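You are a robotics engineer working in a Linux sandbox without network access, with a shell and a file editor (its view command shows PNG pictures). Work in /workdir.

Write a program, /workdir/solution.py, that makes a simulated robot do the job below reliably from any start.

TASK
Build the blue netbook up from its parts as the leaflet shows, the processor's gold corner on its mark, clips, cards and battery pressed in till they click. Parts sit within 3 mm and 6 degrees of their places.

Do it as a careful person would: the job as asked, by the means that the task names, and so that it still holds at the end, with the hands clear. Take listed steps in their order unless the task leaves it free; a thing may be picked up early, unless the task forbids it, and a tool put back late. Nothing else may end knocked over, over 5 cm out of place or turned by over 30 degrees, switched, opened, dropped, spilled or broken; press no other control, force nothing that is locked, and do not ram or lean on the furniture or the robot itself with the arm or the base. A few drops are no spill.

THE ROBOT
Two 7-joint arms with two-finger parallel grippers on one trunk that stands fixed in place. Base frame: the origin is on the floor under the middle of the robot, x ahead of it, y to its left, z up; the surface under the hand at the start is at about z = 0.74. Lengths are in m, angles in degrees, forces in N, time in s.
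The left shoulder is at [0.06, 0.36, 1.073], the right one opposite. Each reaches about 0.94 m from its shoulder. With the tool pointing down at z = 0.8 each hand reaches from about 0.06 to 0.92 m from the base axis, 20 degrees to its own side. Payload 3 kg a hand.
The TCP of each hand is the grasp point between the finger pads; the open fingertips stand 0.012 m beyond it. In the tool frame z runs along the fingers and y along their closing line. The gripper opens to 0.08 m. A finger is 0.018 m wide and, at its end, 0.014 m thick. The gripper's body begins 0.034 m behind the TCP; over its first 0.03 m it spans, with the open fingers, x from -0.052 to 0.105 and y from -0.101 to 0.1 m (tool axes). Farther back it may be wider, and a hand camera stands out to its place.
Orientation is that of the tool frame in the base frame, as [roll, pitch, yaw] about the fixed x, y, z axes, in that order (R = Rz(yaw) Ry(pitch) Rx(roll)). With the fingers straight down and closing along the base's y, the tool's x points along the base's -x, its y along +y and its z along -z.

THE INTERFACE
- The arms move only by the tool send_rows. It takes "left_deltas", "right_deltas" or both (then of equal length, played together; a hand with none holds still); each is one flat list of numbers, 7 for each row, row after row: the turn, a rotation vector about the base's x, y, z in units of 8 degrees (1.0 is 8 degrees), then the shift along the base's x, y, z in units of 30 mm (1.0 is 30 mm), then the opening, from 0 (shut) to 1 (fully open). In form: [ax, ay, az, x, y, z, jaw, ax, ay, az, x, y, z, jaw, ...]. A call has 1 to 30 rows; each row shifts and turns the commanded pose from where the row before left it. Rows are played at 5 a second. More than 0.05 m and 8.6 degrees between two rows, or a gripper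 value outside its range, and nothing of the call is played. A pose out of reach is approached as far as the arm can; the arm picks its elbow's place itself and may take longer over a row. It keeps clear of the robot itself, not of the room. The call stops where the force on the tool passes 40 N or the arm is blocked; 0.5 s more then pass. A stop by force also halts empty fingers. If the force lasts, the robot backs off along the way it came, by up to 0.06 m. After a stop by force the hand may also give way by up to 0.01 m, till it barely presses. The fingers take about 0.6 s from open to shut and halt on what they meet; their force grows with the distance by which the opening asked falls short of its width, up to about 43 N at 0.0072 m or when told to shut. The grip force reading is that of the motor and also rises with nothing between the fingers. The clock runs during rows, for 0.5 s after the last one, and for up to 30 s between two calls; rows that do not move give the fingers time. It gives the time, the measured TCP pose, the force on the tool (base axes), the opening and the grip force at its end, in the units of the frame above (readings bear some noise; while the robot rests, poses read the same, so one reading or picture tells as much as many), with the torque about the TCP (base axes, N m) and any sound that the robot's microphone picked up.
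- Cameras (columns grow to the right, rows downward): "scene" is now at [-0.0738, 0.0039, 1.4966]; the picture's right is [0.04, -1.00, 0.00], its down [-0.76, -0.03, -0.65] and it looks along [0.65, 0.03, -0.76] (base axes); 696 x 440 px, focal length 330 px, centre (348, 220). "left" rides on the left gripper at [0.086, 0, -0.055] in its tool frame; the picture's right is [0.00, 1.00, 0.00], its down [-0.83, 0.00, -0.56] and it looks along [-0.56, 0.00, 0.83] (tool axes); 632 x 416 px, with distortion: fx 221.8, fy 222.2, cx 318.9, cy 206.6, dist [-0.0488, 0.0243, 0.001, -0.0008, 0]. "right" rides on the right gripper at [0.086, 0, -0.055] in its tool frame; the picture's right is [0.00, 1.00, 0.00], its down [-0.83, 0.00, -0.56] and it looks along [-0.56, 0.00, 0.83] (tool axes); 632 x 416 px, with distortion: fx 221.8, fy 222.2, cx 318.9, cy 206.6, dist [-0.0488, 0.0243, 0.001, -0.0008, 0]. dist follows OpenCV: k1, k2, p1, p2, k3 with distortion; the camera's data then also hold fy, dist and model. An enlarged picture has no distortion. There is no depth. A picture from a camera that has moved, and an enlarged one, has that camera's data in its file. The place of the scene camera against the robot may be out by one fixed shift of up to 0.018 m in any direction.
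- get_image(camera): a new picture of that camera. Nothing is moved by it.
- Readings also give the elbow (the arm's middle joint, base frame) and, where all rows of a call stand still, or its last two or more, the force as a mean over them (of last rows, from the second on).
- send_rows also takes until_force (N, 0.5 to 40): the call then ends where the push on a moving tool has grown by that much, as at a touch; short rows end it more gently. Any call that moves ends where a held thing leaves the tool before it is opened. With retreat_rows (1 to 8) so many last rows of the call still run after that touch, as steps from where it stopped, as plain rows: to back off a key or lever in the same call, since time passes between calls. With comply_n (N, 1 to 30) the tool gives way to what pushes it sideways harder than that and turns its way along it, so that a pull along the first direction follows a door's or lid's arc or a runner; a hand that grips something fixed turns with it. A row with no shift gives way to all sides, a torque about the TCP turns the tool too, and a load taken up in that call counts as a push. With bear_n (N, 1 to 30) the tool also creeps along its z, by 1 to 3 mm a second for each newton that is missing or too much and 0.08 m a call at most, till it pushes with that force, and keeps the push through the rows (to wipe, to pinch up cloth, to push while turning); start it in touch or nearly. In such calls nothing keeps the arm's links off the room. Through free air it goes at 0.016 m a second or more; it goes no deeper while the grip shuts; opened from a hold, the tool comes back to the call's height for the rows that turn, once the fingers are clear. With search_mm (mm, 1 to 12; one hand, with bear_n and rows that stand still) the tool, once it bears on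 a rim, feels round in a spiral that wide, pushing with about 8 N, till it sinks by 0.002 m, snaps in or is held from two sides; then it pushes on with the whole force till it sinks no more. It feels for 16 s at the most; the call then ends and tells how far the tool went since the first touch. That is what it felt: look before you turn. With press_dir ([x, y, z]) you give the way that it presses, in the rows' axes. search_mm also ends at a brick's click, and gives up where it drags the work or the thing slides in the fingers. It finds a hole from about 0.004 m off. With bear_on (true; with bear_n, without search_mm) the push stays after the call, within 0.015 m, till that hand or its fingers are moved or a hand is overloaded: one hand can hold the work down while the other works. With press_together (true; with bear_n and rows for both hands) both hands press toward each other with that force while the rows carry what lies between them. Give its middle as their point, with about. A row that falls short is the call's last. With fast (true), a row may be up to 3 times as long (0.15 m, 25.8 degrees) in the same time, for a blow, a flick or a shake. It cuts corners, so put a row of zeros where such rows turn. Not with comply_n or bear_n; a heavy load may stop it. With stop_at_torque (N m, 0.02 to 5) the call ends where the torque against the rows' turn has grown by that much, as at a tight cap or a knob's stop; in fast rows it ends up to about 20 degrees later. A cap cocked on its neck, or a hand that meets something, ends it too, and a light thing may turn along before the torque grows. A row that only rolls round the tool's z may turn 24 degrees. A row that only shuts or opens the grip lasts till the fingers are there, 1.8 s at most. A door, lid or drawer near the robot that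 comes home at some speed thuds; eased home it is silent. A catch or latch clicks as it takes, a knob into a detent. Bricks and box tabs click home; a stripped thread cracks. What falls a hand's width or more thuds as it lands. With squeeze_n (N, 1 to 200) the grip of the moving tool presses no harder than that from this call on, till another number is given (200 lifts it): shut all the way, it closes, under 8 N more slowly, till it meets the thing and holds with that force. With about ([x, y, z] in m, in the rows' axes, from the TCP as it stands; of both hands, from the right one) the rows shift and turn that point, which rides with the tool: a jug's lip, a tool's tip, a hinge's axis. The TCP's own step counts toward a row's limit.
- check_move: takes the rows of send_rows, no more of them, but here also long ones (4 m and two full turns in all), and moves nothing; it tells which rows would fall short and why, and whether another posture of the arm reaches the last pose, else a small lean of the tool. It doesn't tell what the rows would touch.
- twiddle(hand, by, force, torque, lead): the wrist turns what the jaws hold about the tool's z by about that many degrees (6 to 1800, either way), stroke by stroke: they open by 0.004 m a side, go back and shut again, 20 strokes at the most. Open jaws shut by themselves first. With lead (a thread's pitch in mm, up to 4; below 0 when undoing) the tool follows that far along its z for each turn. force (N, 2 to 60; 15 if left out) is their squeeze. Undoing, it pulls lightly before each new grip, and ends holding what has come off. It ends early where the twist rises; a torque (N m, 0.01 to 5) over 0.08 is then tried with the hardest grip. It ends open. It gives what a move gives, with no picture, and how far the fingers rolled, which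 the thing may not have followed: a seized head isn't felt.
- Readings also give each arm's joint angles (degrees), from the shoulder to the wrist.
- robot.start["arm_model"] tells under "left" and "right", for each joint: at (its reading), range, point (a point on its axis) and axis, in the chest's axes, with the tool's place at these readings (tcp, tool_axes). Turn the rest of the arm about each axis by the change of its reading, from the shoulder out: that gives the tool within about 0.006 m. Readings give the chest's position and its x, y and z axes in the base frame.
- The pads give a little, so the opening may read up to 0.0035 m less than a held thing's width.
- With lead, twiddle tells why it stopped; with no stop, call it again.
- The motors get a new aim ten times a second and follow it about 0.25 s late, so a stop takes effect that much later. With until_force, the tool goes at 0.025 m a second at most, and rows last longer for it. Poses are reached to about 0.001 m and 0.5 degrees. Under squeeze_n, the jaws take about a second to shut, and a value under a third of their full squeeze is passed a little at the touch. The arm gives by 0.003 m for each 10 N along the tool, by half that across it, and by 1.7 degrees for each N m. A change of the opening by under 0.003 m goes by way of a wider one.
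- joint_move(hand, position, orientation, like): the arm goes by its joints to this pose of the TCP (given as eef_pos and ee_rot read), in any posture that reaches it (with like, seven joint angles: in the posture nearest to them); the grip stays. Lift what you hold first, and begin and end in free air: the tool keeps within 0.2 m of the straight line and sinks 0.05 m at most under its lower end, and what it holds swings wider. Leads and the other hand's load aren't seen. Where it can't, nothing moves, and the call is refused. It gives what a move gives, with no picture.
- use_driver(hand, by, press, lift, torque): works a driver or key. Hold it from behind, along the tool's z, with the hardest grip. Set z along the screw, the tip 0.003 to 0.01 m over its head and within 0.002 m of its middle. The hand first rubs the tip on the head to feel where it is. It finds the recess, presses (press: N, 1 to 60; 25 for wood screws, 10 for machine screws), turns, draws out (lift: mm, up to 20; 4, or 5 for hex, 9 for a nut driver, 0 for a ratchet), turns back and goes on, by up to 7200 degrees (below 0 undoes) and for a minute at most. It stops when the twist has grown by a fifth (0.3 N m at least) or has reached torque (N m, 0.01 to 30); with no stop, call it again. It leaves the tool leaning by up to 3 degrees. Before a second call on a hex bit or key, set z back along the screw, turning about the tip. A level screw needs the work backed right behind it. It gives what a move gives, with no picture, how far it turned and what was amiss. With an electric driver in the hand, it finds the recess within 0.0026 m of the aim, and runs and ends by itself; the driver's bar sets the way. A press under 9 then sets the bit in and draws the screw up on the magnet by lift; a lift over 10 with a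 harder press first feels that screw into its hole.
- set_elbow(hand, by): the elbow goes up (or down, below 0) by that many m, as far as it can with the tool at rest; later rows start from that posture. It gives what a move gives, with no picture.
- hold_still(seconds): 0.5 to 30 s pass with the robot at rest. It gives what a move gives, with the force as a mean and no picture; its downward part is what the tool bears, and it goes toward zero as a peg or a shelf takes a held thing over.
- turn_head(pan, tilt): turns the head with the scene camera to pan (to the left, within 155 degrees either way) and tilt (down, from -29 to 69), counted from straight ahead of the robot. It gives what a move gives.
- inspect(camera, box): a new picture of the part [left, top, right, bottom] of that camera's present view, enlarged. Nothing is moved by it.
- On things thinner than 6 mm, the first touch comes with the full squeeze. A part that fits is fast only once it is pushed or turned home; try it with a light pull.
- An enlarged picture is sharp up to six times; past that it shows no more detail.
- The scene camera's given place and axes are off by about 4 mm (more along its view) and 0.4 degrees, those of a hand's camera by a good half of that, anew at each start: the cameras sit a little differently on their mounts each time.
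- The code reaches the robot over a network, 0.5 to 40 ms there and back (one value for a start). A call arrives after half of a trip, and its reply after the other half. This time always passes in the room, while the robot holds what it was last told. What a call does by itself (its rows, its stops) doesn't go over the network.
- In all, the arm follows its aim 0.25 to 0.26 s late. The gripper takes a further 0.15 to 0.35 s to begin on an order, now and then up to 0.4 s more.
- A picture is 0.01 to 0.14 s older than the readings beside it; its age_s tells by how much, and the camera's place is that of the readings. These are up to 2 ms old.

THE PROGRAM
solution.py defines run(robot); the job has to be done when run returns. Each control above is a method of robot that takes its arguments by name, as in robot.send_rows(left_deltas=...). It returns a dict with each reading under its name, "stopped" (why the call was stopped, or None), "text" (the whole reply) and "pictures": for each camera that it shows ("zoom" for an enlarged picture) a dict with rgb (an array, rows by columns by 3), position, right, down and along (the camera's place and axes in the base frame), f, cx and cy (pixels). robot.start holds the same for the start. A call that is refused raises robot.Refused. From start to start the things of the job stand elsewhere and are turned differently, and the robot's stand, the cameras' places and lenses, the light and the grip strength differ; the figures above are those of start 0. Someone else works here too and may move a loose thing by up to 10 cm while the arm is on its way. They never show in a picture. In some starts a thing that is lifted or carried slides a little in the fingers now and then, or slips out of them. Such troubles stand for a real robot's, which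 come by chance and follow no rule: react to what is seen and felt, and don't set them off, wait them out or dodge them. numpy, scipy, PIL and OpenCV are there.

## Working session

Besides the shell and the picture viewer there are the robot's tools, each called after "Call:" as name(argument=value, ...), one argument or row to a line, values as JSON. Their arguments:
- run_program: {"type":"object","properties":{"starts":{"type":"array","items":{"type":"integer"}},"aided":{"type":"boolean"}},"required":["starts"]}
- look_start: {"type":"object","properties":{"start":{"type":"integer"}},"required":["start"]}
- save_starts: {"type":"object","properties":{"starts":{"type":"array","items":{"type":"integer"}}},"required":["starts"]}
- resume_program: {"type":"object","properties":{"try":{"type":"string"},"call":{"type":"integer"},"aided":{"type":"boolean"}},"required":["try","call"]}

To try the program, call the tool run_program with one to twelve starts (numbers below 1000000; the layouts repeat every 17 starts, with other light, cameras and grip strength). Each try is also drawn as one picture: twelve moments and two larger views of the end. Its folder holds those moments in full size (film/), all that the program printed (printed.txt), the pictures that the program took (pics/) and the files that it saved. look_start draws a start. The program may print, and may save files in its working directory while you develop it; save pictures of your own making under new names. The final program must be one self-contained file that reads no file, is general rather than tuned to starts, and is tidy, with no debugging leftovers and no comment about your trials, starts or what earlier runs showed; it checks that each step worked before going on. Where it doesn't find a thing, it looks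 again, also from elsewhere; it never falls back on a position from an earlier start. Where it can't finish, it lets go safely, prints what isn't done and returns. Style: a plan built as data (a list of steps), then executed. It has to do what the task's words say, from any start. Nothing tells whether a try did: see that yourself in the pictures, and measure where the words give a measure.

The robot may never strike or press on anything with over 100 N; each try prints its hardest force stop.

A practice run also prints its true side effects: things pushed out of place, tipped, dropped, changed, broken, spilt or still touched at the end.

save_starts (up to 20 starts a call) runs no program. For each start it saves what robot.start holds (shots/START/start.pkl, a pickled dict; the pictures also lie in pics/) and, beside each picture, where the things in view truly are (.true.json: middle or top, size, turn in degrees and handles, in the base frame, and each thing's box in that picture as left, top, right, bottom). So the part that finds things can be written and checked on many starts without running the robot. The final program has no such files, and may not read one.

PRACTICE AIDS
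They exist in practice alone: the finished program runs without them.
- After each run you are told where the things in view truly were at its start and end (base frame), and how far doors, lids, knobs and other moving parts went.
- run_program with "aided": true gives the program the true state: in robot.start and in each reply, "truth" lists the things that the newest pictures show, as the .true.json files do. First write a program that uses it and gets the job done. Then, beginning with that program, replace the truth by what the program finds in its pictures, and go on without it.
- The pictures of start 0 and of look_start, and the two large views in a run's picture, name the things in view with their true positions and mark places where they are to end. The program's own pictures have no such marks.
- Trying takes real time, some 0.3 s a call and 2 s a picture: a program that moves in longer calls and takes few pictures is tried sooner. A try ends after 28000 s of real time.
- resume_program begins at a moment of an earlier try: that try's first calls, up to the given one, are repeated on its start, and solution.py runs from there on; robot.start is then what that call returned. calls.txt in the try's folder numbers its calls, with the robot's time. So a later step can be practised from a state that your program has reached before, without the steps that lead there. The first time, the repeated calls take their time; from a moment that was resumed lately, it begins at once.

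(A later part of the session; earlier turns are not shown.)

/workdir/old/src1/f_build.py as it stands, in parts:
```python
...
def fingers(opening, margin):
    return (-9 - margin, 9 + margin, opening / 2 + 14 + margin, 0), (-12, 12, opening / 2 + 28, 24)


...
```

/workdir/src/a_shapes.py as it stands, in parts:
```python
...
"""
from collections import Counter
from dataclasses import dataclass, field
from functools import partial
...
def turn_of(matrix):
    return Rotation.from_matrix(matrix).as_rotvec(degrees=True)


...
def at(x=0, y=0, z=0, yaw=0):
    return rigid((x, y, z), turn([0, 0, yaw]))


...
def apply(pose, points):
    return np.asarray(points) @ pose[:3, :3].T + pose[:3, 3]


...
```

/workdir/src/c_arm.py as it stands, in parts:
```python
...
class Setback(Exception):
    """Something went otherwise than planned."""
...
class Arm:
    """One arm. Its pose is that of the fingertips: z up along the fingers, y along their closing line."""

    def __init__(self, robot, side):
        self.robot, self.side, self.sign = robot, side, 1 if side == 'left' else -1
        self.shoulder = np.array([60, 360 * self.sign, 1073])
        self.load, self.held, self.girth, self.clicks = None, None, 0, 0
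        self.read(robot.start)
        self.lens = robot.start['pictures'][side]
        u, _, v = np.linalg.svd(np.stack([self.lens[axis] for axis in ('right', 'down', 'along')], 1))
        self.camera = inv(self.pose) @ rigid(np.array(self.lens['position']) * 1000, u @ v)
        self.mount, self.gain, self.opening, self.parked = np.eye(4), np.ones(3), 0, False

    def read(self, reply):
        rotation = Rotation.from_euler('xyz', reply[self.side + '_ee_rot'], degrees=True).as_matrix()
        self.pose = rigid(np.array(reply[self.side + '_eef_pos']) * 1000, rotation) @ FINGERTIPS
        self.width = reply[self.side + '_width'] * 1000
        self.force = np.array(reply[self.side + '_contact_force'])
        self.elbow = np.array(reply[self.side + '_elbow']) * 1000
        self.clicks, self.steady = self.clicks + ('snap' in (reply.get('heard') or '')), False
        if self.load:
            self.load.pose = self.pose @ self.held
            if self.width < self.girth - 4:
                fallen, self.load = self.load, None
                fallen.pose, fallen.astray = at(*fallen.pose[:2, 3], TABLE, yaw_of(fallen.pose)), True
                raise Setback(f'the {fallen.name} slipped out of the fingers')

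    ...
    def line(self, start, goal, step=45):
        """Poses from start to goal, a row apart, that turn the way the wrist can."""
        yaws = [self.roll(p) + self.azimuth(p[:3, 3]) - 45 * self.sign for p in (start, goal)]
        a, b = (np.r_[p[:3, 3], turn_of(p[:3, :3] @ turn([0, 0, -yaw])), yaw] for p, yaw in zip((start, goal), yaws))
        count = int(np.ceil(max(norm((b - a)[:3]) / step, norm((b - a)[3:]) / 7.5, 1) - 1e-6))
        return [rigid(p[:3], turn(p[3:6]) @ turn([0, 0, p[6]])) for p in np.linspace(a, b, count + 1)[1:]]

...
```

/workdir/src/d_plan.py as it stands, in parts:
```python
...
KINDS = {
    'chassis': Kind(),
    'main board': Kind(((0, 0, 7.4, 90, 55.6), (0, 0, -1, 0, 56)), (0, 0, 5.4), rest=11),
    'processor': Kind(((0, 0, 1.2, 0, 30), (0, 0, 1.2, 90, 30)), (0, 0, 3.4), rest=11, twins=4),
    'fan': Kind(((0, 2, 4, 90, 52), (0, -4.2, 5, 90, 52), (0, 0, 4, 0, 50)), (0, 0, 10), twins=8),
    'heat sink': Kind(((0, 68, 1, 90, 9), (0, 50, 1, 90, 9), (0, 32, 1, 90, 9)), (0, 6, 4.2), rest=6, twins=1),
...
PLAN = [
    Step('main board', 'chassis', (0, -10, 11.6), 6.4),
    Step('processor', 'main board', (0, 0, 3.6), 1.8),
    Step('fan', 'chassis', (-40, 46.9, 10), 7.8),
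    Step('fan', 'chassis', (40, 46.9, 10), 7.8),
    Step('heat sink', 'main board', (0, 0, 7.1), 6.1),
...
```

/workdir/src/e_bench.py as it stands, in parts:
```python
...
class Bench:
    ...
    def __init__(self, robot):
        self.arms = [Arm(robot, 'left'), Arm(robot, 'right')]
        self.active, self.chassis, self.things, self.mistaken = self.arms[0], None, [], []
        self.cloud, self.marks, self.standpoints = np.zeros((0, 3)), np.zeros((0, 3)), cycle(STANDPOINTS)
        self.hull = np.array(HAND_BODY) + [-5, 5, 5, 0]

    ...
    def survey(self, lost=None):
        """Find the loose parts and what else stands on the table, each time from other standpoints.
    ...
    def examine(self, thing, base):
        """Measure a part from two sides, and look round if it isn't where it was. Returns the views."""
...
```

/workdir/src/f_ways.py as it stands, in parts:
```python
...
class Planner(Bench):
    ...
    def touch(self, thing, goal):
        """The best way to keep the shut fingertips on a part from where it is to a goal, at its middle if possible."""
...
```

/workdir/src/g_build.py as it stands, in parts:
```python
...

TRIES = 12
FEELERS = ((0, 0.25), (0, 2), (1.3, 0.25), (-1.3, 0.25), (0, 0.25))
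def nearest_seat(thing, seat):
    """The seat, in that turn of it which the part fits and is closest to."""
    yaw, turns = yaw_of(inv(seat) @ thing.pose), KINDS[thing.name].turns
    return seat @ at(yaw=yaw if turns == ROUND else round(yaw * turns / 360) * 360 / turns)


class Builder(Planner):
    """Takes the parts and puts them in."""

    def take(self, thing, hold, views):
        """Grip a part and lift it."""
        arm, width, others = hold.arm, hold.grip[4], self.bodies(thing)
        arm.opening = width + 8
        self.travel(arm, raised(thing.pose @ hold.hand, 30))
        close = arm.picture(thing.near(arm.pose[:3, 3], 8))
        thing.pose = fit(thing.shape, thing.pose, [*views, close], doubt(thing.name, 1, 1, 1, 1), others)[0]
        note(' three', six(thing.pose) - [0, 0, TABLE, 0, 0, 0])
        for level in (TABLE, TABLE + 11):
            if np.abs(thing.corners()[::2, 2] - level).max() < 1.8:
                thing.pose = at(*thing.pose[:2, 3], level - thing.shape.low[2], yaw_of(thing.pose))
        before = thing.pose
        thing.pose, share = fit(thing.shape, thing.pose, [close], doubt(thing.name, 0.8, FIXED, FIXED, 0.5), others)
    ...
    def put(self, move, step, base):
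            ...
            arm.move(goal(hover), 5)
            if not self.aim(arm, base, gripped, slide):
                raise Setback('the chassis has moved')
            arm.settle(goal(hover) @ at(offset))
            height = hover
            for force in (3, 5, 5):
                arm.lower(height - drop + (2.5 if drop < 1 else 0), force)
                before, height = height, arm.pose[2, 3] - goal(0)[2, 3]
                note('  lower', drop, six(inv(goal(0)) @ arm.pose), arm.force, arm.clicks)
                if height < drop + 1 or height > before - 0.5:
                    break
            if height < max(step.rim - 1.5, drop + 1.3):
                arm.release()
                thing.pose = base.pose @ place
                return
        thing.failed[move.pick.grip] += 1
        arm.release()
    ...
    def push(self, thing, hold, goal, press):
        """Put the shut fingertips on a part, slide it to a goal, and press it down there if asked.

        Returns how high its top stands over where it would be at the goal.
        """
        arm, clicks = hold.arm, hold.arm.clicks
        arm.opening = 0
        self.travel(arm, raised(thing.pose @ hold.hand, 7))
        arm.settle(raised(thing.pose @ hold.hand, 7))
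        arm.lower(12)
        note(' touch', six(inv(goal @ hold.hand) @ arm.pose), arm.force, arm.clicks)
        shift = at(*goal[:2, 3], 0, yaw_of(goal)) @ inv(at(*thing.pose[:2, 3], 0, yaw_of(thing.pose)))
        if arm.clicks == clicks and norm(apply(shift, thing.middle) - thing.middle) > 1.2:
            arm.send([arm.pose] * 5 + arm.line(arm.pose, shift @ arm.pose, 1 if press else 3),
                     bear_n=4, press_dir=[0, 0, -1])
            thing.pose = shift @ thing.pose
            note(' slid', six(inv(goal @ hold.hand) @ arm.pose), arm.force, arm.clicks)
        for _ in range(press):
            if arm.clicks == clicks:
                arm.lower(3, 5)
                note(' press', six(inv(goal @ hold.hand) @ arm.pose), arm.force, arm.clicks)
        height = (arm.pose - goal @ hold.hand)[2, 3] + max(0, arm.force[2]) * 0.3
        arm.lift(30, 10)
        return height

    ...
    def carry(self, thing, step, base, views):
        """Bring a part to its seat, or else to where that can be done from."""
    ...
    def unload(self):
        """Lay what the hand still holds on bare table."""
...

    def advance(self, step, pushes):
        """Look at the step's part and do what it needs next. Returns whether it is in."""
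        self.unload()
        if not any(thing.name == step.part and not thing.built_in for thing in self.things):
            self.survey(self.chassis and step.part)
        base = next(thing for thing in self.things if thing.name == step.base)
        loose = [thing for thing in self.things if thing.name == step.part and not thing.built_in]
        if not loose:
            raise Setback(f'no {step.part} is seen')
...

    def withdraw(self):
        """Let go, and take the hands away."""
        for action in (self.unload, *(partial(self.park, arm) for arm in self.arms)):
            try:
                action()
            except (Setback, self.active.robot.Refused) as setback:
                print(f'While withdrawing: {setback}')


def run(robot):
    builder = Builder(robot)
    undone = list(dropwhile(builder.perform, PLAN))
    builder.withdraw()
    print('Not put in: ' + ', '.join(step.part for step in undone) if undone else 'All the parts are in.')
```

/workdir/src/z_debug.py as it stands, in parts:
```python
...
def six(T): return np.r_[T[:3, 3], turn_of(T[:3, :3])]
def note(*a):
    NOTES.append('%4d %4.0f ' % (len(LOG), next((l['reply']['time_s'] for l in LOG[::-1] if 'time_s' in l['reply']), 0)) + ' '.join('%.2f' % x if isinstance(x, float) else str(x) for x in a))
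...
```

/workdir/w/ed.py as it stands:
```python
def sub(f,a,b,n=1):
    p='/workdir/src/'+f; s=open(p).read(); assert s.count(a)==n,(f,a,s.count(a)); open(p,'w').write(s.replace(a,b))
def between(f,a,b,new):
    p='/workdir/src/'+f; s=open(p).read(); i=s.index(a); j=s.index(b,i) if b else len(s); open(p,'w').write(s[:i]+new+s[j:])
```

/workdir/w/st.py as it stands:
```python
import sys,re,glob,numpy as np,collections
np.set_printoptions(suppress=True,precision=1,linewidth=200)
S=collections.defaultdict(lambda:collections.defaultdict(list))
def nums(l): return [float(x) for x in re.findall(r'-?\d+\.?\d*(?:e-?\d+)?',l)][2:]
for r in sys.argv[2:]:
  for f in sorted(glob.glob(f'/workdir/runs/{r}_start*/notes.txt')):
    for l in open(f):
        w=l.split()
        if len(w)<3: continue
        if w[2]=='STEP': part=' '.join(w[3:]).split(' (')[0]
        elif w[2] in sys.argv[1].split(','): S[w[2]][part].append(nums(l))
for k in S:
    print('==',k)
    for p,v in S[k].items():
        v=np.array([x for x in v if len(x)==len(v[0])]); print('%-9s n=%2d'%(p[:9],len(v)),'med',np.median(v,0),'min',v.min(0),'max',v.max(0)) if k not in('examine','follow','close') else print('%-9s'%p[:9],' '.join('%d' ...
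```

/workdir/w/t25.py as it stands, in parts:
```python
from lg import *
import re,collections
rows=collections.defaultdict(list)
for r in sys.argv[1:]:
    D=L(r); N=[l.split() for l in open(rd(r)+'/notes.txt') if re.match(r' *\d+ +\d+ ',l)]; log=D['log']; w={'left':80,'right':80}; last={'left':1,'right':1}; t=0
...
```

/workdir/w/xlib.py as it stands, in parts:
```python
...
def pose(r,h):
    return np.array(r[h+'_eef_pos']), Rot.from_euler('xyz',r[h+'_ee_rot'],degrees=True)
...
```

View /workdir/runs/016_start7/film.png

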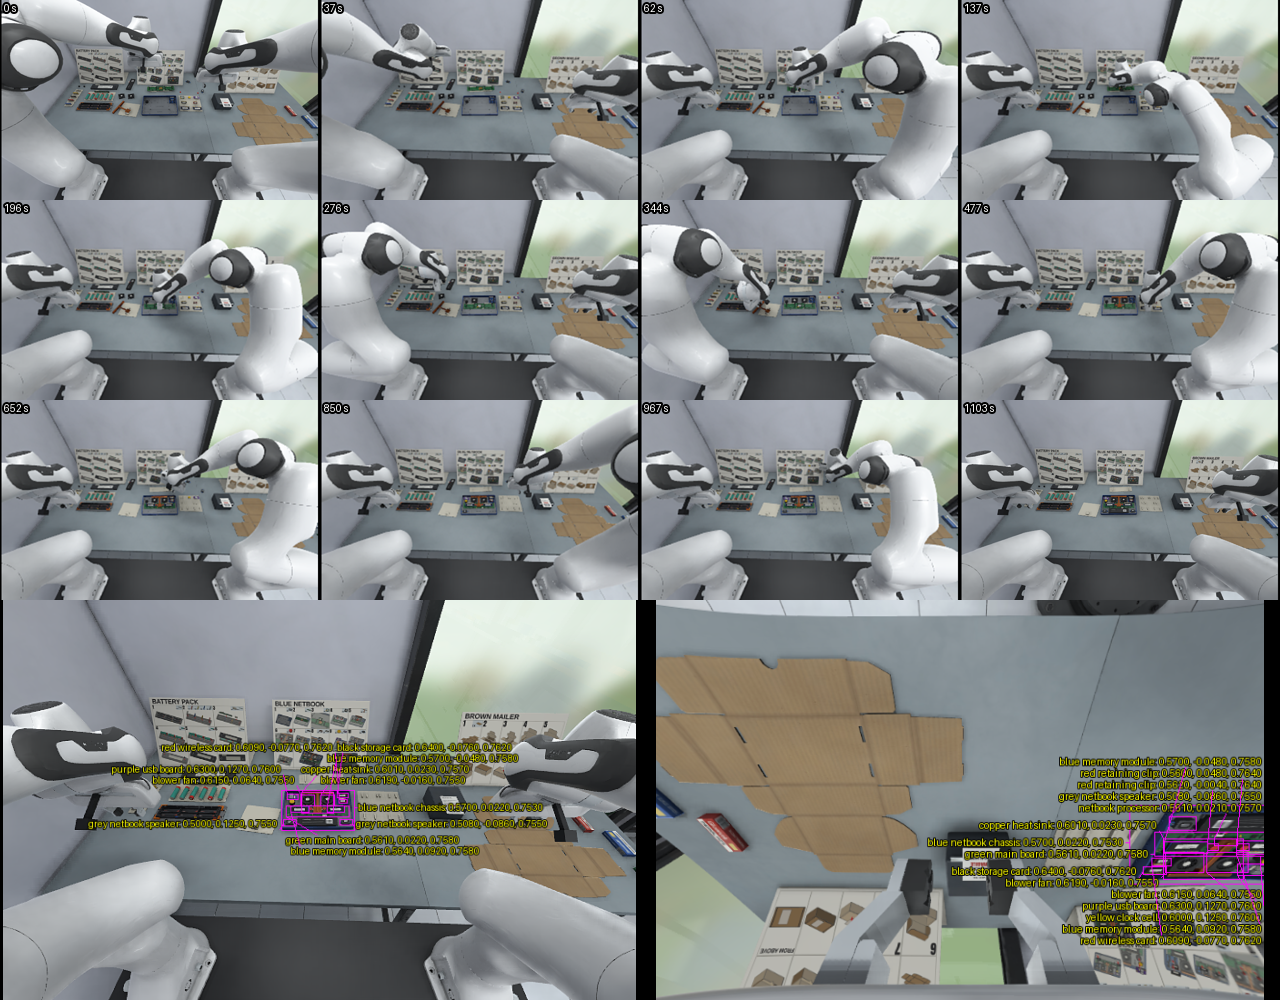

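```bash
cd /workdir/w && python3 - <<'E'
from ed import *
sub('a_shapes.py','from collections import Counter\n','import re\nfrom collections import Counter\n')
sub('c_arm.py','''    """One arm. Its pose is that of the fingertips: z up along the fingers, y along their closing line."""

    def __init__(self, robot, side):
        self.robot, self.side, self.sign = robot, side, 1 if side == 'left' else -1
        self.shoulder = np.array([60, 360 * self.sign, 1073])
        self.load, self.held, self.girth, self.clicks = None, None, 0, 0
''','''    """One arm. Its pose is that of the fingertips: z up along the fingers, y along their closing line.

    sounds: the list, shared by both arms, of the latches heard to take (snap) and to let go (pop).
    load: the part in the fingers. held: its pose in the hand. girth: the opening at which it was gripped.
    """

    def __init__(self, robot, side, sounds):
        self.robot, self.side, self.sounds, self.sign = robot, side, sounds, 1 if side == 'left' else -1
        self.shoulder = np.array([60, 360 * self.sign, 1073])
        self.load, self.held, self.girth = None, None, 0
''')
sub('c_arm.py','''        self.clicks, self.steady = self.clicks + ('snap' in (reply.get('heard') or '')), False
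''','''        self.sounds += re.findall('snap|pop', str(reply.get('heard')))
        self.steady = False
''')
sub('e_bench.py',"        self.arms = [Arm(robot, 'left'), Arm(robot, 'right')]\n","        self.sounds = []\n        self.arms = [Arm(robot, side, self.sounds) for side in ('left', 'right')]\n")
s=open('/workdir/src/g_build.py').read().replace(', arm.clicks)',', self.sounds[-1:], len(self.sounds))'); open('/workdir/src/g_build.py','w').write(s)
sub('g_build.py','TRIES = 12','TRIES = 14')
sub('g_build.py','''    """Takes the parts and puts them in."""

''','''    """Takes the parts and puts them in."""

    def clicked(self, mark):
        """Whether a latch has taken since that many sounds had been heard, and has not let go again."""
        return self.sounds[mark:][-1:] == ['snap']

''')
sub('g_build.py',"arm, clicks = hold.arm, hold.arm.clicks","arm, mark = hold.arm, len(self.sounds)")
sub('g_build.py',"if arm.clicks == clicks and norm","if not self.clicked(mark) and norm")
sub('g_build.py',"            if arm.clicks == clicks:","            if not self.clicked(mark):")
between('g_build.py','    def advance(self','    def withdraw','''    def advance(self, step, pushes, mark):
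        """Look at the step's part and do what it needs next. Returns whether it is in."""
        self.unload()
        if not any(thing.name == step.part and not thing.built_in for thing in self.things):
            self.survey(self.chassis and step.part)
        base = next(thing for thing in self.things if thing.name == step.base)
        loose = [thing for thing in self.things if thing.name == step.part and not thing.built_in]
        if not loose:
            raise Setback(f'no {step.part} is seen')
        thing = min(loose, key=lambda thing: norm(thing.pose[:3, 3] - apply(base.pose, step.seat)))
        views, top = self.examine(thing, base), at(*KINDS[step.part].top)
        seat = nearest_seat(thing, base.pose @ at(*step.seat))
        miss = inv(seat @ top) @ thing.pose @ top
        aside, over, askew = norm(miss[:2, 3]), miss[2, 3], norm(turn_of(miss[:3, :3]))
        done = self.clicked(mark) and aside < 3 if step.click else aside < 1.5 and over < 1 and askew < 3
        if aside < 20:
            note(' seat', step.part, six(miss), done)
        if not done:
            hold = aside < 6 and askew < 15 and pushes[thing] < 2 and self.touch(thing, seat)
            if hold:
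                pushes[thing] += 1
                height = self.push(thing, hold, seat, 2 if step.click else 1)
                done = not step.click and aside < 2 and askew < 5 and height < 1.3
            else:
                pushes[thing] = 0
                self.carry(thing, step, base, views)
        if done:
            thing.pose, thing.built_in = nearest_seat(thing, base.pose @ at(*step.seat)), True
        return done

    def attempt(self, action, *arguments):
        """Do something that may meet a setback, and say so if it does."""
        try:
            return action(*arguments)
        except (Setback, self.active.robot.Refused) as setback:
            print(f'Setback: {setback}.')
            note('SETBACK', setback)
            return None

    def perform(self, step):
        """Go on with a step till it is done. Returns whether it is."""
        pushes, mark = Counter(), len(self.sounds)
        note('STEP', step.part, step.seat)
        return any(self.attempt(self.advance, step, pushes, mark) for _ in range(TRIES))

    def press(self, thing):
        self.examine(thing, self.chassis)
        hold = self.touch(thing, thing.pose)
        if hold:
            self.push(thing, hold, thing.pose, 2)

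    def secure(self):
        """If a latch has let go since its step, press the parts that click once more. Returns whether all hold."""
        names = {step.part for step in PLAN if step.click}
        parts = [thing for thing in self.things if thing.built_in and thing.name in names]

        def holding():
            return self.sounds.count('snap') - self.sounds.count('pop') >= len(parts)

        for thing in reversed(parts):
            if not holding():
                self.attempt(self.press, thing)
        return holding()

''')
between('g_build.py','    def withdraw','','''
def run(robot):
    builder = Builder(robot)
    undone = [f'the {step.part} is not in' for step in dropwhile(builder.perform, PLAN)]
    builder.attempt(builder.unload)
    if not builder.secure():
        undone.append('a part has come out of its latch')
    for arm in builder.arms:
        builder.attempt(builder.park, arm)
    print(f'Not done: {", ".join(undone)}.' if undone else 'All the parts are in.')
''')
E
tail -42 ../src/g_build.py; grep -n "clicks" ../src/*.py; python3 st.py seat 016 020
```

```text
        try:
            return action(*arguments)
        except (Setback, self.active.robot.Refused) as setback:
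            print(f'Setback: {setback}.')
            note('SETBACK', setback)
            return None

    def perform(self, step):
        """Go on with a step till it is done. Returns whether it is."""
        pushes, mark = Counter(), len(self.sounds)
        note('STEP', step.part, step.seat)
        return any(self.attempt(self.advance, step, pushes, mark) for _ in range(TRIES))

    def press(self, thing):
        self.examine(thing, self.chassis)
        hold = self.touch(thing, thing.pose)
        if hold:
            self.push(thing, hold, thing.pose, 2)

    def secure(self):
        """If a latch has let go since its step, press the parts that click once more. Returns whether all hold."""
        names = {step.part for step in PLAN if step.click}
        parts = [thing for thing in self.things if thing.built_in and thing.name in names]

        def holding():
            return self.sounds.count('snap') - self.sounds.count('pop') >= len(parts)

        for thing in reversed(parts):
            if not holding():
                self.attempt(self.press, thing)
        return holding()


def run(robot):
    builder = Builder(robot)
    undone = [f'the {step.part} is not in' for step in dropwhile(builder.perform, PLAN)]
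    builder.attempt(builder.unload)
    if not builder.secure():
        undone.append('a part has come out of its latch')
    for arm in builder.arms:
        builder.attempt(builder.park, arm)
    print(f'Not done: {", ".join(undone)}.' if undone else 'All the parts are in.')
== seat
main boar n=12 med [ 0.1 -0.1  0.4  0.4 -0.   0. ] min [-0.6 -0.7  0.3 -0.8 -0.1 -0. ] max [0.5 0.6 0.7 0.7 0.  0.2]
processor n=11 med [-0.1 -0.1  0.   0.1 -0.3 -0. ] min [-0.4 -0.2 -0.6 -1.6 -1.  -0.8] max [0.9 0.5 0.6 0.3 0.8 0.4]
fan       n=22 med [ 0.   0.1 -0.3  0.1 -0.  -0.2] min [-0.7 -0.5 -1.1 -0.6 -0.9 -1.2] max [0.8 0.5 0.7 0.7 0.2 0.9]
heat sink n=11 med [-0.3  0.2  0.1 -0.8 -0.1 -0. ] min [-0.7 -0.3 -0.8 -1.7 -0.8 -0.4] max [0.4 0.8 0.7 0.2 0.  0.2]
memory mo n=23 med [ 0.2 -0.   1.5  0.7 -0.1  0. ] min [-1.7 -6.2  0.8 -6.2 -0.4 -5.5] max [1.1 0.6 2.2 2.  0.6 5.8]
wireless  n=10 med [-0.   0.2  1.2 -0.2  0.2  0.1] min [-0.2 -0.   0.6 -1.2 -0.6 -0.3] max [0.3 0.5 1.8 0.1 0.5 0.3]
storage c n=11 med [-0.1  0.1  0.9  2.2  0.  -0.2] min [-0.3 -0.1  0.3  0.6 -0.8 -0.4] max [0.3 0.5 1.7 2.7 0.3 1.2]
clock cel n=12 med [0.1 0.3 0.2 0.3 0.3 0. ] min [-0.5 -0.5 -0.9 -0.5 -1.1  0. ] max [0.5 0.6 0.8 7.2 5.8 0. ]
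USB board n=11 med [ 0.4  0.1 -0.1  0.   0.1 -0.1] min [-0.2 -0.5 -1.1 -0.6 -0.6 -0.3] max [0.6 0.5 0.6 0.9 0.4 0.2]
speaker   n=22 med [ 0.1  0.1 -0.1 -0.1 -0.   0.1] min [-0.3 -0.4 -0.6 -1.4 -0.7 -0.2] max [0.9 0.6 0.8 1.1 0.6 0.5]
battery   n= 7 med [-0.1 -0.6  1.9  1.6  0.2 -0.1] min [-0.6 -0.7  0.2 -3.2 -0.2 -0.2] max [0.5 0.1 2.8 3.6 2.4 0.6]
clip      n= 1 med [ 0.7  0.3  0.  -2.7 -1.3  0. ] min [ 0.7  0.3  0.  -2.7 -1.3 -0. ] max [ 0.7  0.3  0.  -2.7 -1.3 -0. ]
```

```bash
cd /workdir && ls && ls src w runs | head -150 && wc -l src/*.py && cat build.sh
```

```text
build.sh
old
pics
runs
shots
solution.py
src
start0
w
runs:
002_start0
003_start0
004_start0
005_start0
006_start0
007_start0
008_start0
008_start1
008_start2
008_start3
008_start4
008_start5
008_start6
008_start7
008_start8
009_start10
009_start11
009_start12
009_start13
009_start14
009_start15
009_start16
009_start9
010_start12
010_start9
011_start0
012_start0
012_start10
012_start14
012_start2
012_start3
012_start6
013_start1
014_start2
014_start8
015_start8
016_start1
016_start11
016_start16
016_start4
016_start7
016_start8
017_start4
018_start4
019_start4
020_start0
020_start12
020_start2
020_start3
020_start5
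020_start9

src:
a_shapes.py
b_vision.py
c_arm.py
d_plan.py
e_bench.py
f_ways.py
g_build.py
z_debug.py

w:
a.png
all0.png
all1.png
b.png
ba.py
c.png
cal.pkl
cl.py
core0.py
d.png
d1.pkl
d2.pkl
data.py
dev.py
ed.py
geo.py
he004.pkl
inject.py
js.py
lg.py
mont.py
mount.py
nt.sh
o1.txt
o2.txt
only4.py
ortho.py
ov.py
sky.py
snd.py
st.py
t1.py
t10.py
t11.py
t12.py
t13.py
t14.py
t15.py
t16.py
t17.py
t18.py
t19.py
t2.py
t20.py
t21.py
t22.py
t23.py
t24.py
t25.py
t26.py
t27.py
t3.py
t4.py
t5.py
t6.py
t7.py
t8.py
t9.py
top.py
xlib.py
  287 src/a_shapes.py
  252 src/b_vision.py
  164 src/c_arm.py
   65 src/d_plan.py
  321 src/e_bench.py
  155 src/f_ways.py
  260 src/g_build.py
   38 src/z_debug.py
 1542 total
#!/bin/bash
cd /workdir; cat src/[a-y]_*.py src/z_debug.py "$@" > solution.py; python3 -c "import ast;ast.parse(open('solution.py').read())" && wc -l solution.py
```

```bash
cd /workdir && cat src/a_shapes.py
```

```text
"""Build the blue netbook up from its parts.

Lengths are in mm, angles in degrees, poses are 4 x 4 matrices in the base frame.
"""
import re
from collections import Counter
from dataclasses import dataclass, field
from functools import partial
from itertools import cycle, dropwhile, islice, product, takewhile
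from operator import attrgetter, itemgetter

import cv2
import numpy as np
from numpy.linalg import inv, norm
from scipy.ndimage import gaussian_filter1d
from scipy.optimize import least_squares
from scipy.spatial import ConvexHull, cKDTree
from scipy.spatial.transform import Rotation

TABLE = 740.0
ZENITH = np.array([0, 0, 1e4])


# ---------------------------------------------------------------- poses

def wrap(angle):
    return (angle + 180) % 360 - 180


def turn(vector):
    return Rotation.from_rotvec(vector, degrees=True).as_matrix()


def turn_of(matrix):
    return Rotation.from_matrix(matrix).as_rotvec(degrees=True)


def rigid(position, rotation):
    pose = np.eye(4)
    pose[:3, :3], pose[:3, 3] = rotation, position
    return pose


def at(x=0, y=0, z=0, yaw=0):
    return rigid((x, y, z), turn([0, 0, yaw]))


def twist(six):
    return rigid(six[:3], turn(six[3:6]))


def apply(pose, points):
    return np.asarray(points) @ pose[:3, :3].T + pose[:3, 3]


def yaw_of(pose):
    return np.degrees(np.arctan2(pose[1, 0] - pose[0, 1], pose[0, 0] + pose[1, 1]))


def raised(pose, height):
    return at(z=height) @ pose


def levelled(pose):
    return at(*pose[:3, 3], yaw_of(pose))


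def tilt_of(pose):
    return np.degrees(np.arccos(min(1.0, abs(pose[2, 2]))))


def level_grid(xs, ys, z):
    return np.stack(np.meshgrid(xs, ys, [float(z)]), -1)[:, :, 0]


# ---------------------------------------------------------------- shapes of the parts

GROUND, SHADE, UNKNOWN = (165, 167, 168), (26, 24, 26), (np.nan,) * 3
BLUE, FLOOR, BLACK, WHITE = (70, 90, 140), (138, 135, 136), (52, 51, 52), (238, 230, 220)
GREEN, GOLD, YELLOW, BROWN = (58, 105, 68), (195, 160, 85), (245, 195, 60), (75, 55, 40)
GREY, DARK, SILVER, COPPER = (100, 100, 104), (80, 78, 80), (175, 175, 180), (175, 95, 42)
RED, PURPLE, NAVY, RUST, FINS = (198, 60, 55), (100, 68, 142), (60, 88, 155), (165, 62, 58), (130, 62, 28)


def prism(outline, low, high, colour):
    """A convex upright solid, as (top corners, bottom corners, colour)."""
    ones = np.ones(len(outline))
    return np.c_[outline, high * ones], np.c_[outline, low * ones], colour


def box(x0, x1, y0, y1, low, high, colour):
    return prism([(x0, y0), (x1, y0), (x1, y1), (x0, y1)], low, high, colour)


def arc(x, y, rx, ry, first=0, last=337.5, count=16):
    angles = np.radians(np.linspace(first, last, count))
    return [(x + rx * np.cos(a), y + ry * np.sin(a)) for a in angles]


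def disc(x, y, radius, low, high, colour):
    return prism(arc(x, y, radius * 1.012, radius * 1.012), low, high, colour)


def rounded(half_x, half_y, radius):
    x, y = half_x - radius, half_y - radius
    corners = ((x, y), (-x, y), (-x, -y), (x, -y))
    return [p for k, c in enumerate(corners) for p in arc(*c, radius, radius, 90 * k, 90 * k + 90, 4)]


def guides(x, y, half_x, half_y, leg, low, high, colour, wall=2.0):
    """The four L-shaped corner guides round a seat of that half size."""
    solids = []
    for sx in (-1, 1):
        for sy in (-1, 1):
            cx, cy = x + sx * (half_x + wall), y + sy * (half_y + wall)
            solids += [box(cx, cx - sx * leg, cy, cy - sy * wall, low, high, colour),
                       box(cx, cx - sx * wall, cy, cy - sy * leg, low, high, colour)]
    return solids


def slot(x, y, half_x, half_y, low):
    """The rails, guides and connector that take a card."""
    rails = [box(x + s * (half_x - 7), x + s * (half_x - 1), y - half_y + 1, y + half_y - 1,
                 low, low + 4, BLACK) for s in (-1, 1)]
    plug = box(x - half_x + 5, x + half_x - 5, y + half_y + 0.5, y + half_y + 4, low, low + 5, WHITE)
    return rails + [plug] + guides(x, y, half_x + 0.3, half_y + 0.3, 7, low, low + 6.6, BLACK)


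def chassis_solids():
    def rim(y):
        return np.interp(y, (-92.5, 33), (14.8, 26.7))

    def ring(half_x, half_y, radius):
        points = rounded(half_x, half_y, radius)
        return points[:8] + [(-half_x, 33)] + points[8:] + [(half_x, 33)]

    outer, inner = ring(135.1, 92.6, 8), ring(131, 88.3, 4)
    solids = [prism(inner, 0, 10.4, FLOOR), box(76, 126, 20, 84, 10, 16, BLUE), disc(-102, 34, 12.4, 10, 20.2, BLACK)]
    for k in range(len(outer)):
        quad = np.array([outer[k - 1], outer[k], inner[k], inner[k - 1]])
        solids.append(prism(quad, 1, rim(quad[:, 1]), BLUE))
    pins = [(-121, 56, 1.7, 23.2), (-85, 72, 1.7, 23.2), (-121, 56, 3.8, 17), (-85, 72, 3.8, 17),
            (-121, 72, 2.5, 17), (-85, 56, 2.5, 17), (112, 10, 1.7, 19), (-112, 10, 1.7, 19), (-112, -30, 1.7, 19),
            *((x, 26.1, 1.7, 19) for x in (-62, -18, 18, 62)), *((x, -66, 1.7, 19) for x in (-124, -86, 86, 124))]
    solids += [prism(arc(x, y, r, r, 0, 300, 6), top - 6.2, top, UNKNOWN) for x, y, r, top in pins]
    solids += guides(0, -64, 75.3, 21.3, 10, 10, 14.5, UNKNOWN)
    return solids + slot(101, 66, 21, 11, 16) + slot(101, 35, 15, 11, 16)


def board_solids():
    solids = [box(-120, 120, -28, 28, 0, 1.6, GREEN), box(-18, 18, -18, 18, 1.6, 3.6, BROWN),
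              box(-13.3, 13.3, -13.3, 13.3, 3.6, 3.85, GOLD), box(20, 34, -27.7, -22.1, 1.6, 3.9, WHITE),
              prism([(-14.3, -14.3), (-5.3, -14.3), (-14.3, -5.3)], 3.6, 3.9, YELLOW),
              prism([(-17.8, -18.2), (-23.2, -18.2), (-17.8, -23.5)], 1.6, 1.65, YELLOW)]
    for x, y in ((112, 20), (-112, 20), (-112, -20)):
        solids += [disc(x, y, 3.9, 1.6, 1.62, GOLD), disc(x, y, 2.1, 1.6, 1.64, GREY)]
    for x in (-91.4, -61.4, 52.7, 82.8):
        solids.append(box(x, x + 9, -23.8, -14.8, 1.6, 3.1, GREY))
    for x in (-76.4, -46.4, 37.7, 67.7):
        solids.append(box(x, x + 9, -23.8, -14.8, 1.6, 2.4, BLACK))
    for s in (-1, 1):
        solids += slot(70 * s, 6, 34, 15, 0.02) + [disc(26 * s, 0, 3.2, 1.6, 7.0, GREY)]
    return solids + guides(0, 0, 15.3, 15.3, 9.9, 3.6, 5.4, BROWN)


def processor_solids():
    return [box(-15, 15, -15, 15, 0, 1.3, GREEN), prism(rounded(11.4, 11.4, 2), 1.3, 3.0, SILVER),
            prism([(-15, -15), (-5, -15), (-15, -5)], 1.3, 3.4, YELLOW)]


def fan_solids():
    body = prism([(26, 25), (-26, 25)] + arc(0, 0, 26, 25, 180, 360, 13), 0, 10, DARK)
    ears = [disc(22 * s, -20.8, 4.6, 0, 3.4, DARK) for s in (-1, 1)]
    return [body, *ears, disc(0, 0, 18.8, 10, 10.02, SHADE), disc(0, 0, 6.9, 10, 10.04, WHITE)]


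def sink_solids():
    solids = [box(-16.1, 16.1, -16.1, 16.1, 0, 2, COPPER), box(-5.1, 5.1, -12, 90, 3.2, 3.6, COPPER),
              box(-65.3, 65.3, 85.6, 95.4, 3.2, 3.6, COPPER), box(-65.2, 65.2, 84.7, 96.3, -10.4, 2.6, FINS)]
    for s in (-1, 1):
        solids += [box(16 * s, 26 * s, -3.5, 3.5, 0, 1.6, SILVER), disc(26 * s, 0, 5.3, 0, 1.6, SILVER)]
    return solids


def card_solids(half_x, half_y, colour, chip_x, chip_y, label_x, label_y):
    return [box(-half_x, half_x, -half_y, half_y, 1.2, 2.4, colour), box(-chip_x, chip_x, *chip_y, 0, 3.6, BLACK),
            box(-label_x, label_x, *label_y, 3.6, 3.62, WHITE),
            box(1.5 - half_x, half_x - 1.5, half_y - 4.3, half_y - 0.2, 2.4, 2.42, GOLD)]


def usb_solids():
    solids = [box(-23, 23, -13, 13, 0, 1.6, PURPLE), box(7, 12, -11, 2, 1.6, 3.3, WHITE)]
    for s in (-1, 1):
        solids += [box(-11.1, 4.1, 0.7 * s, 12.2 * s, 1.6, 6.9, SILVER),
                   disc(18 * s, 8 * s, 3.9, 1.6, 1.62, GOLD), disc(18 * s, 8 * s, 2.2, 1.6, 1.64, BLACK)]
    return solids


def speaker_solids():
    ears = [disc(19 * s, 0, 4.7, 0, 4.4, NAVY) for s in (-1, 1)]
    return [prism(rounded(15, 11, 3), 0, 9.5, DARK), *ears, prism(rounded(11.7, 7.7, 7), 9.5, 9.8, BLACK),
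            prism(rounded(7.3, 3.8, 3.6), 9.8, 10.05, SILVER)]


def battery_solids():
    return [box(-75, 75, -21, 21, 0, 10.4, BLACK), box(20, 34, 25, 31, 4, 9, WHITE),
            box(32.5, 57, -12.5, 5.5, 10.4, 10.42, WHITE)]


class Shape:
    """A set of coloured convex solids, with points strung along their edges. shade: how bright their sides are."""

    def __init__(self, solids, shade=0.42):
        self.solids, self.shade, corners = solids, shade, [np.vstack(solid[:2]) for solid in solids]
        hulls = [np.unique(ConvexHull(c).equations.round(5), axis=0) for c in corners]
        most = max(map(len, hulls))
        self.planes = np.array([np.resize(h, (most, 4)) for h in hulls])
        self.bounds = np.array([(c.min(0), c.max(0)) for c in corners])
        self.colours = np.array([solid[2] for solid in solids], float)
        self.low, self.high = self.bounds[:, 0].min(0), self.bounds[:, 1].max(0)
        self.middle = (self.low + self.high) / 2
        self.radius = max(norm(c[:, :2] - self.middle[:2], axis=1).max() for c in corners)
        spacing = np.clip(self.radius / 35, 0.6, 2.5)
        points, tangents = [], []
        for top, bottom, _ in solids:
            for loop in (top, bottom) if top[0, 2] - bottom[0, 2] > 0.5 else (top,):
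                for a, b in zip(loop, np.roll(loop, 1, axis=0)):
                    count = max(1, round(norm(b - a) / spacing))
                    points += [a + (b - a) * (k + 0.5) / count for k in range(count)]
                    tangents += [(b - a) / norm(b - a)] * count
        self.points, self.tangents = np.array(points), np.array(tangents)
        grid = level_grid(*(np.arange(self.low[k] + 3, self.high[k], 6) for k in (0, 1)), 0).reshape(-1, 3)
        grid[:, 2] = ZENITH[2] * (1 - self.cast(ZENITH, grid - ZENITH)[0])
        self.surface = np.vstack([self.points, grid[np.isfinite(grid[:, 2])]])

    def cast(self, origin, rays):
        """Where each ray first meets the shape, in lengths of the ray, and the colour there."""
        centres, radii = self.bounds.mean(1) - origin, norm(self.bounds[:, 1] - self.bounds[:, 0], axis=1) / 2
        along = rays / norm(rays, axis=1, keepdims=True) @ centres.T
        ray, solid = np.nonzero((centres ** 2).sum(1) - along ** 2 < radii ** 2)
        slope = np.einsum('pkj,pj->pk', self.planes[solid, :, :3], rays[ray]) + 1e-12
        cross = -(self.planes[..., :3] @ origin + self.planes[..., 3])[solid] / slope
        entries = np.where(slope < 0, cross, 0)
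        enter, leave = entries.max(1, initial=0), np.where(slope > 0, cross, np.inf).min(1, initial=np.inf)
        hits = np.flatnonzero(enter < leave)
        hits = hits[np.argsort(-enter[hits])]
        facing_up = self.planes[solid[hits], entries[hits].argmax(1), 2] > 0.5
        depth, colour = np.full(len(rays), np.inf), np.tile(np.float64(GROUND), (len(rays), 1))
        depth[ray[hits]] = enter[hits]
        colour[ray[hits]] = self.colours[solid[hits]] * np.where(facing_up, 1, self.shade)[:, None]
        return depth, colour


def cast(bodies, origin, rays, backdrop=()):
    """Where each ray first meets one of the posed shapes, and the colour there, or else that of the backdrop."""
    depth, ways = np.full(len(rays), np.inf), rays / norm(rays, axis=1, keepdims=True)
    colour = cast(backdrop, origin, rays)[1] if backdrop else np.tile(np.float64(GROUND), (len(rays), 1))
    for shape, pose in bodies:
        middle = apply(pose, shape.middle) - origin
        near = np.flatnonzero(middle @ middle - (ways @ middle) ** 2 < norm(shape.high - shape.middle) ** 2)
        d, c = shape.cast(apply(inv(pose), origin), rays[near] @ pose[:3, :3])
        first = d < depth[near]
        depth[near[first]], colour[near[first]] = d[first], c[first]
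    return depth, colour


SHAPES = {
    'chassis': Shape(chassis_solids()),
    'main board': Shape(board_solids()),
    'processor': Shape(processor_solids()),
    'fan': Shape(fan_solids()),
    'heat sink': Shape(sink_solids()),
    'clip': Shape([disc(0, 0, 5.9, 0, 5.6, RED)]),
    'memory module': Shape(card_solids(34, 15, NAVY, 32.5, (-14.2, 8.7), 20.5, (-9.8, 1.2))),
    'wireless card': Shape(card_solids(15, 11, RUST, 13.5, (-10, 5), 9, (-7.3, 0.7))),
    'storage card': Shape(card_solids(21, 11, BLACK, 19.5, (-10, 5), 12.5, (-7.5, 0.5))),
    'clock cell': Shape([disc(0, 0, 9.9, 0, 3.2, YELLOW)], shade=0.9),
    'USB board': Shape(usb_solids()),
    'speaker': Shape(speaker_solids()),
    'battery': Shape(battery_solids()),
}


FINGER = Shape([box(-9.5, 9.5, 0, 15, -0.3, 19, UNKNOWN),
                (box(-11, 11, 8, 28, 0, 37, UNKNOWN)[0], box(-9.5, 9.5, 0, 15, 17, 0, UNKNOWN)[1], UNKNOWN),
                box(-11, 11, 8, 28, 36, 50, UNKNOWN)])
PALM = Shape([box(-13.5, 36, -101, 101, 46.3, 110, UNKNOWN)])
```

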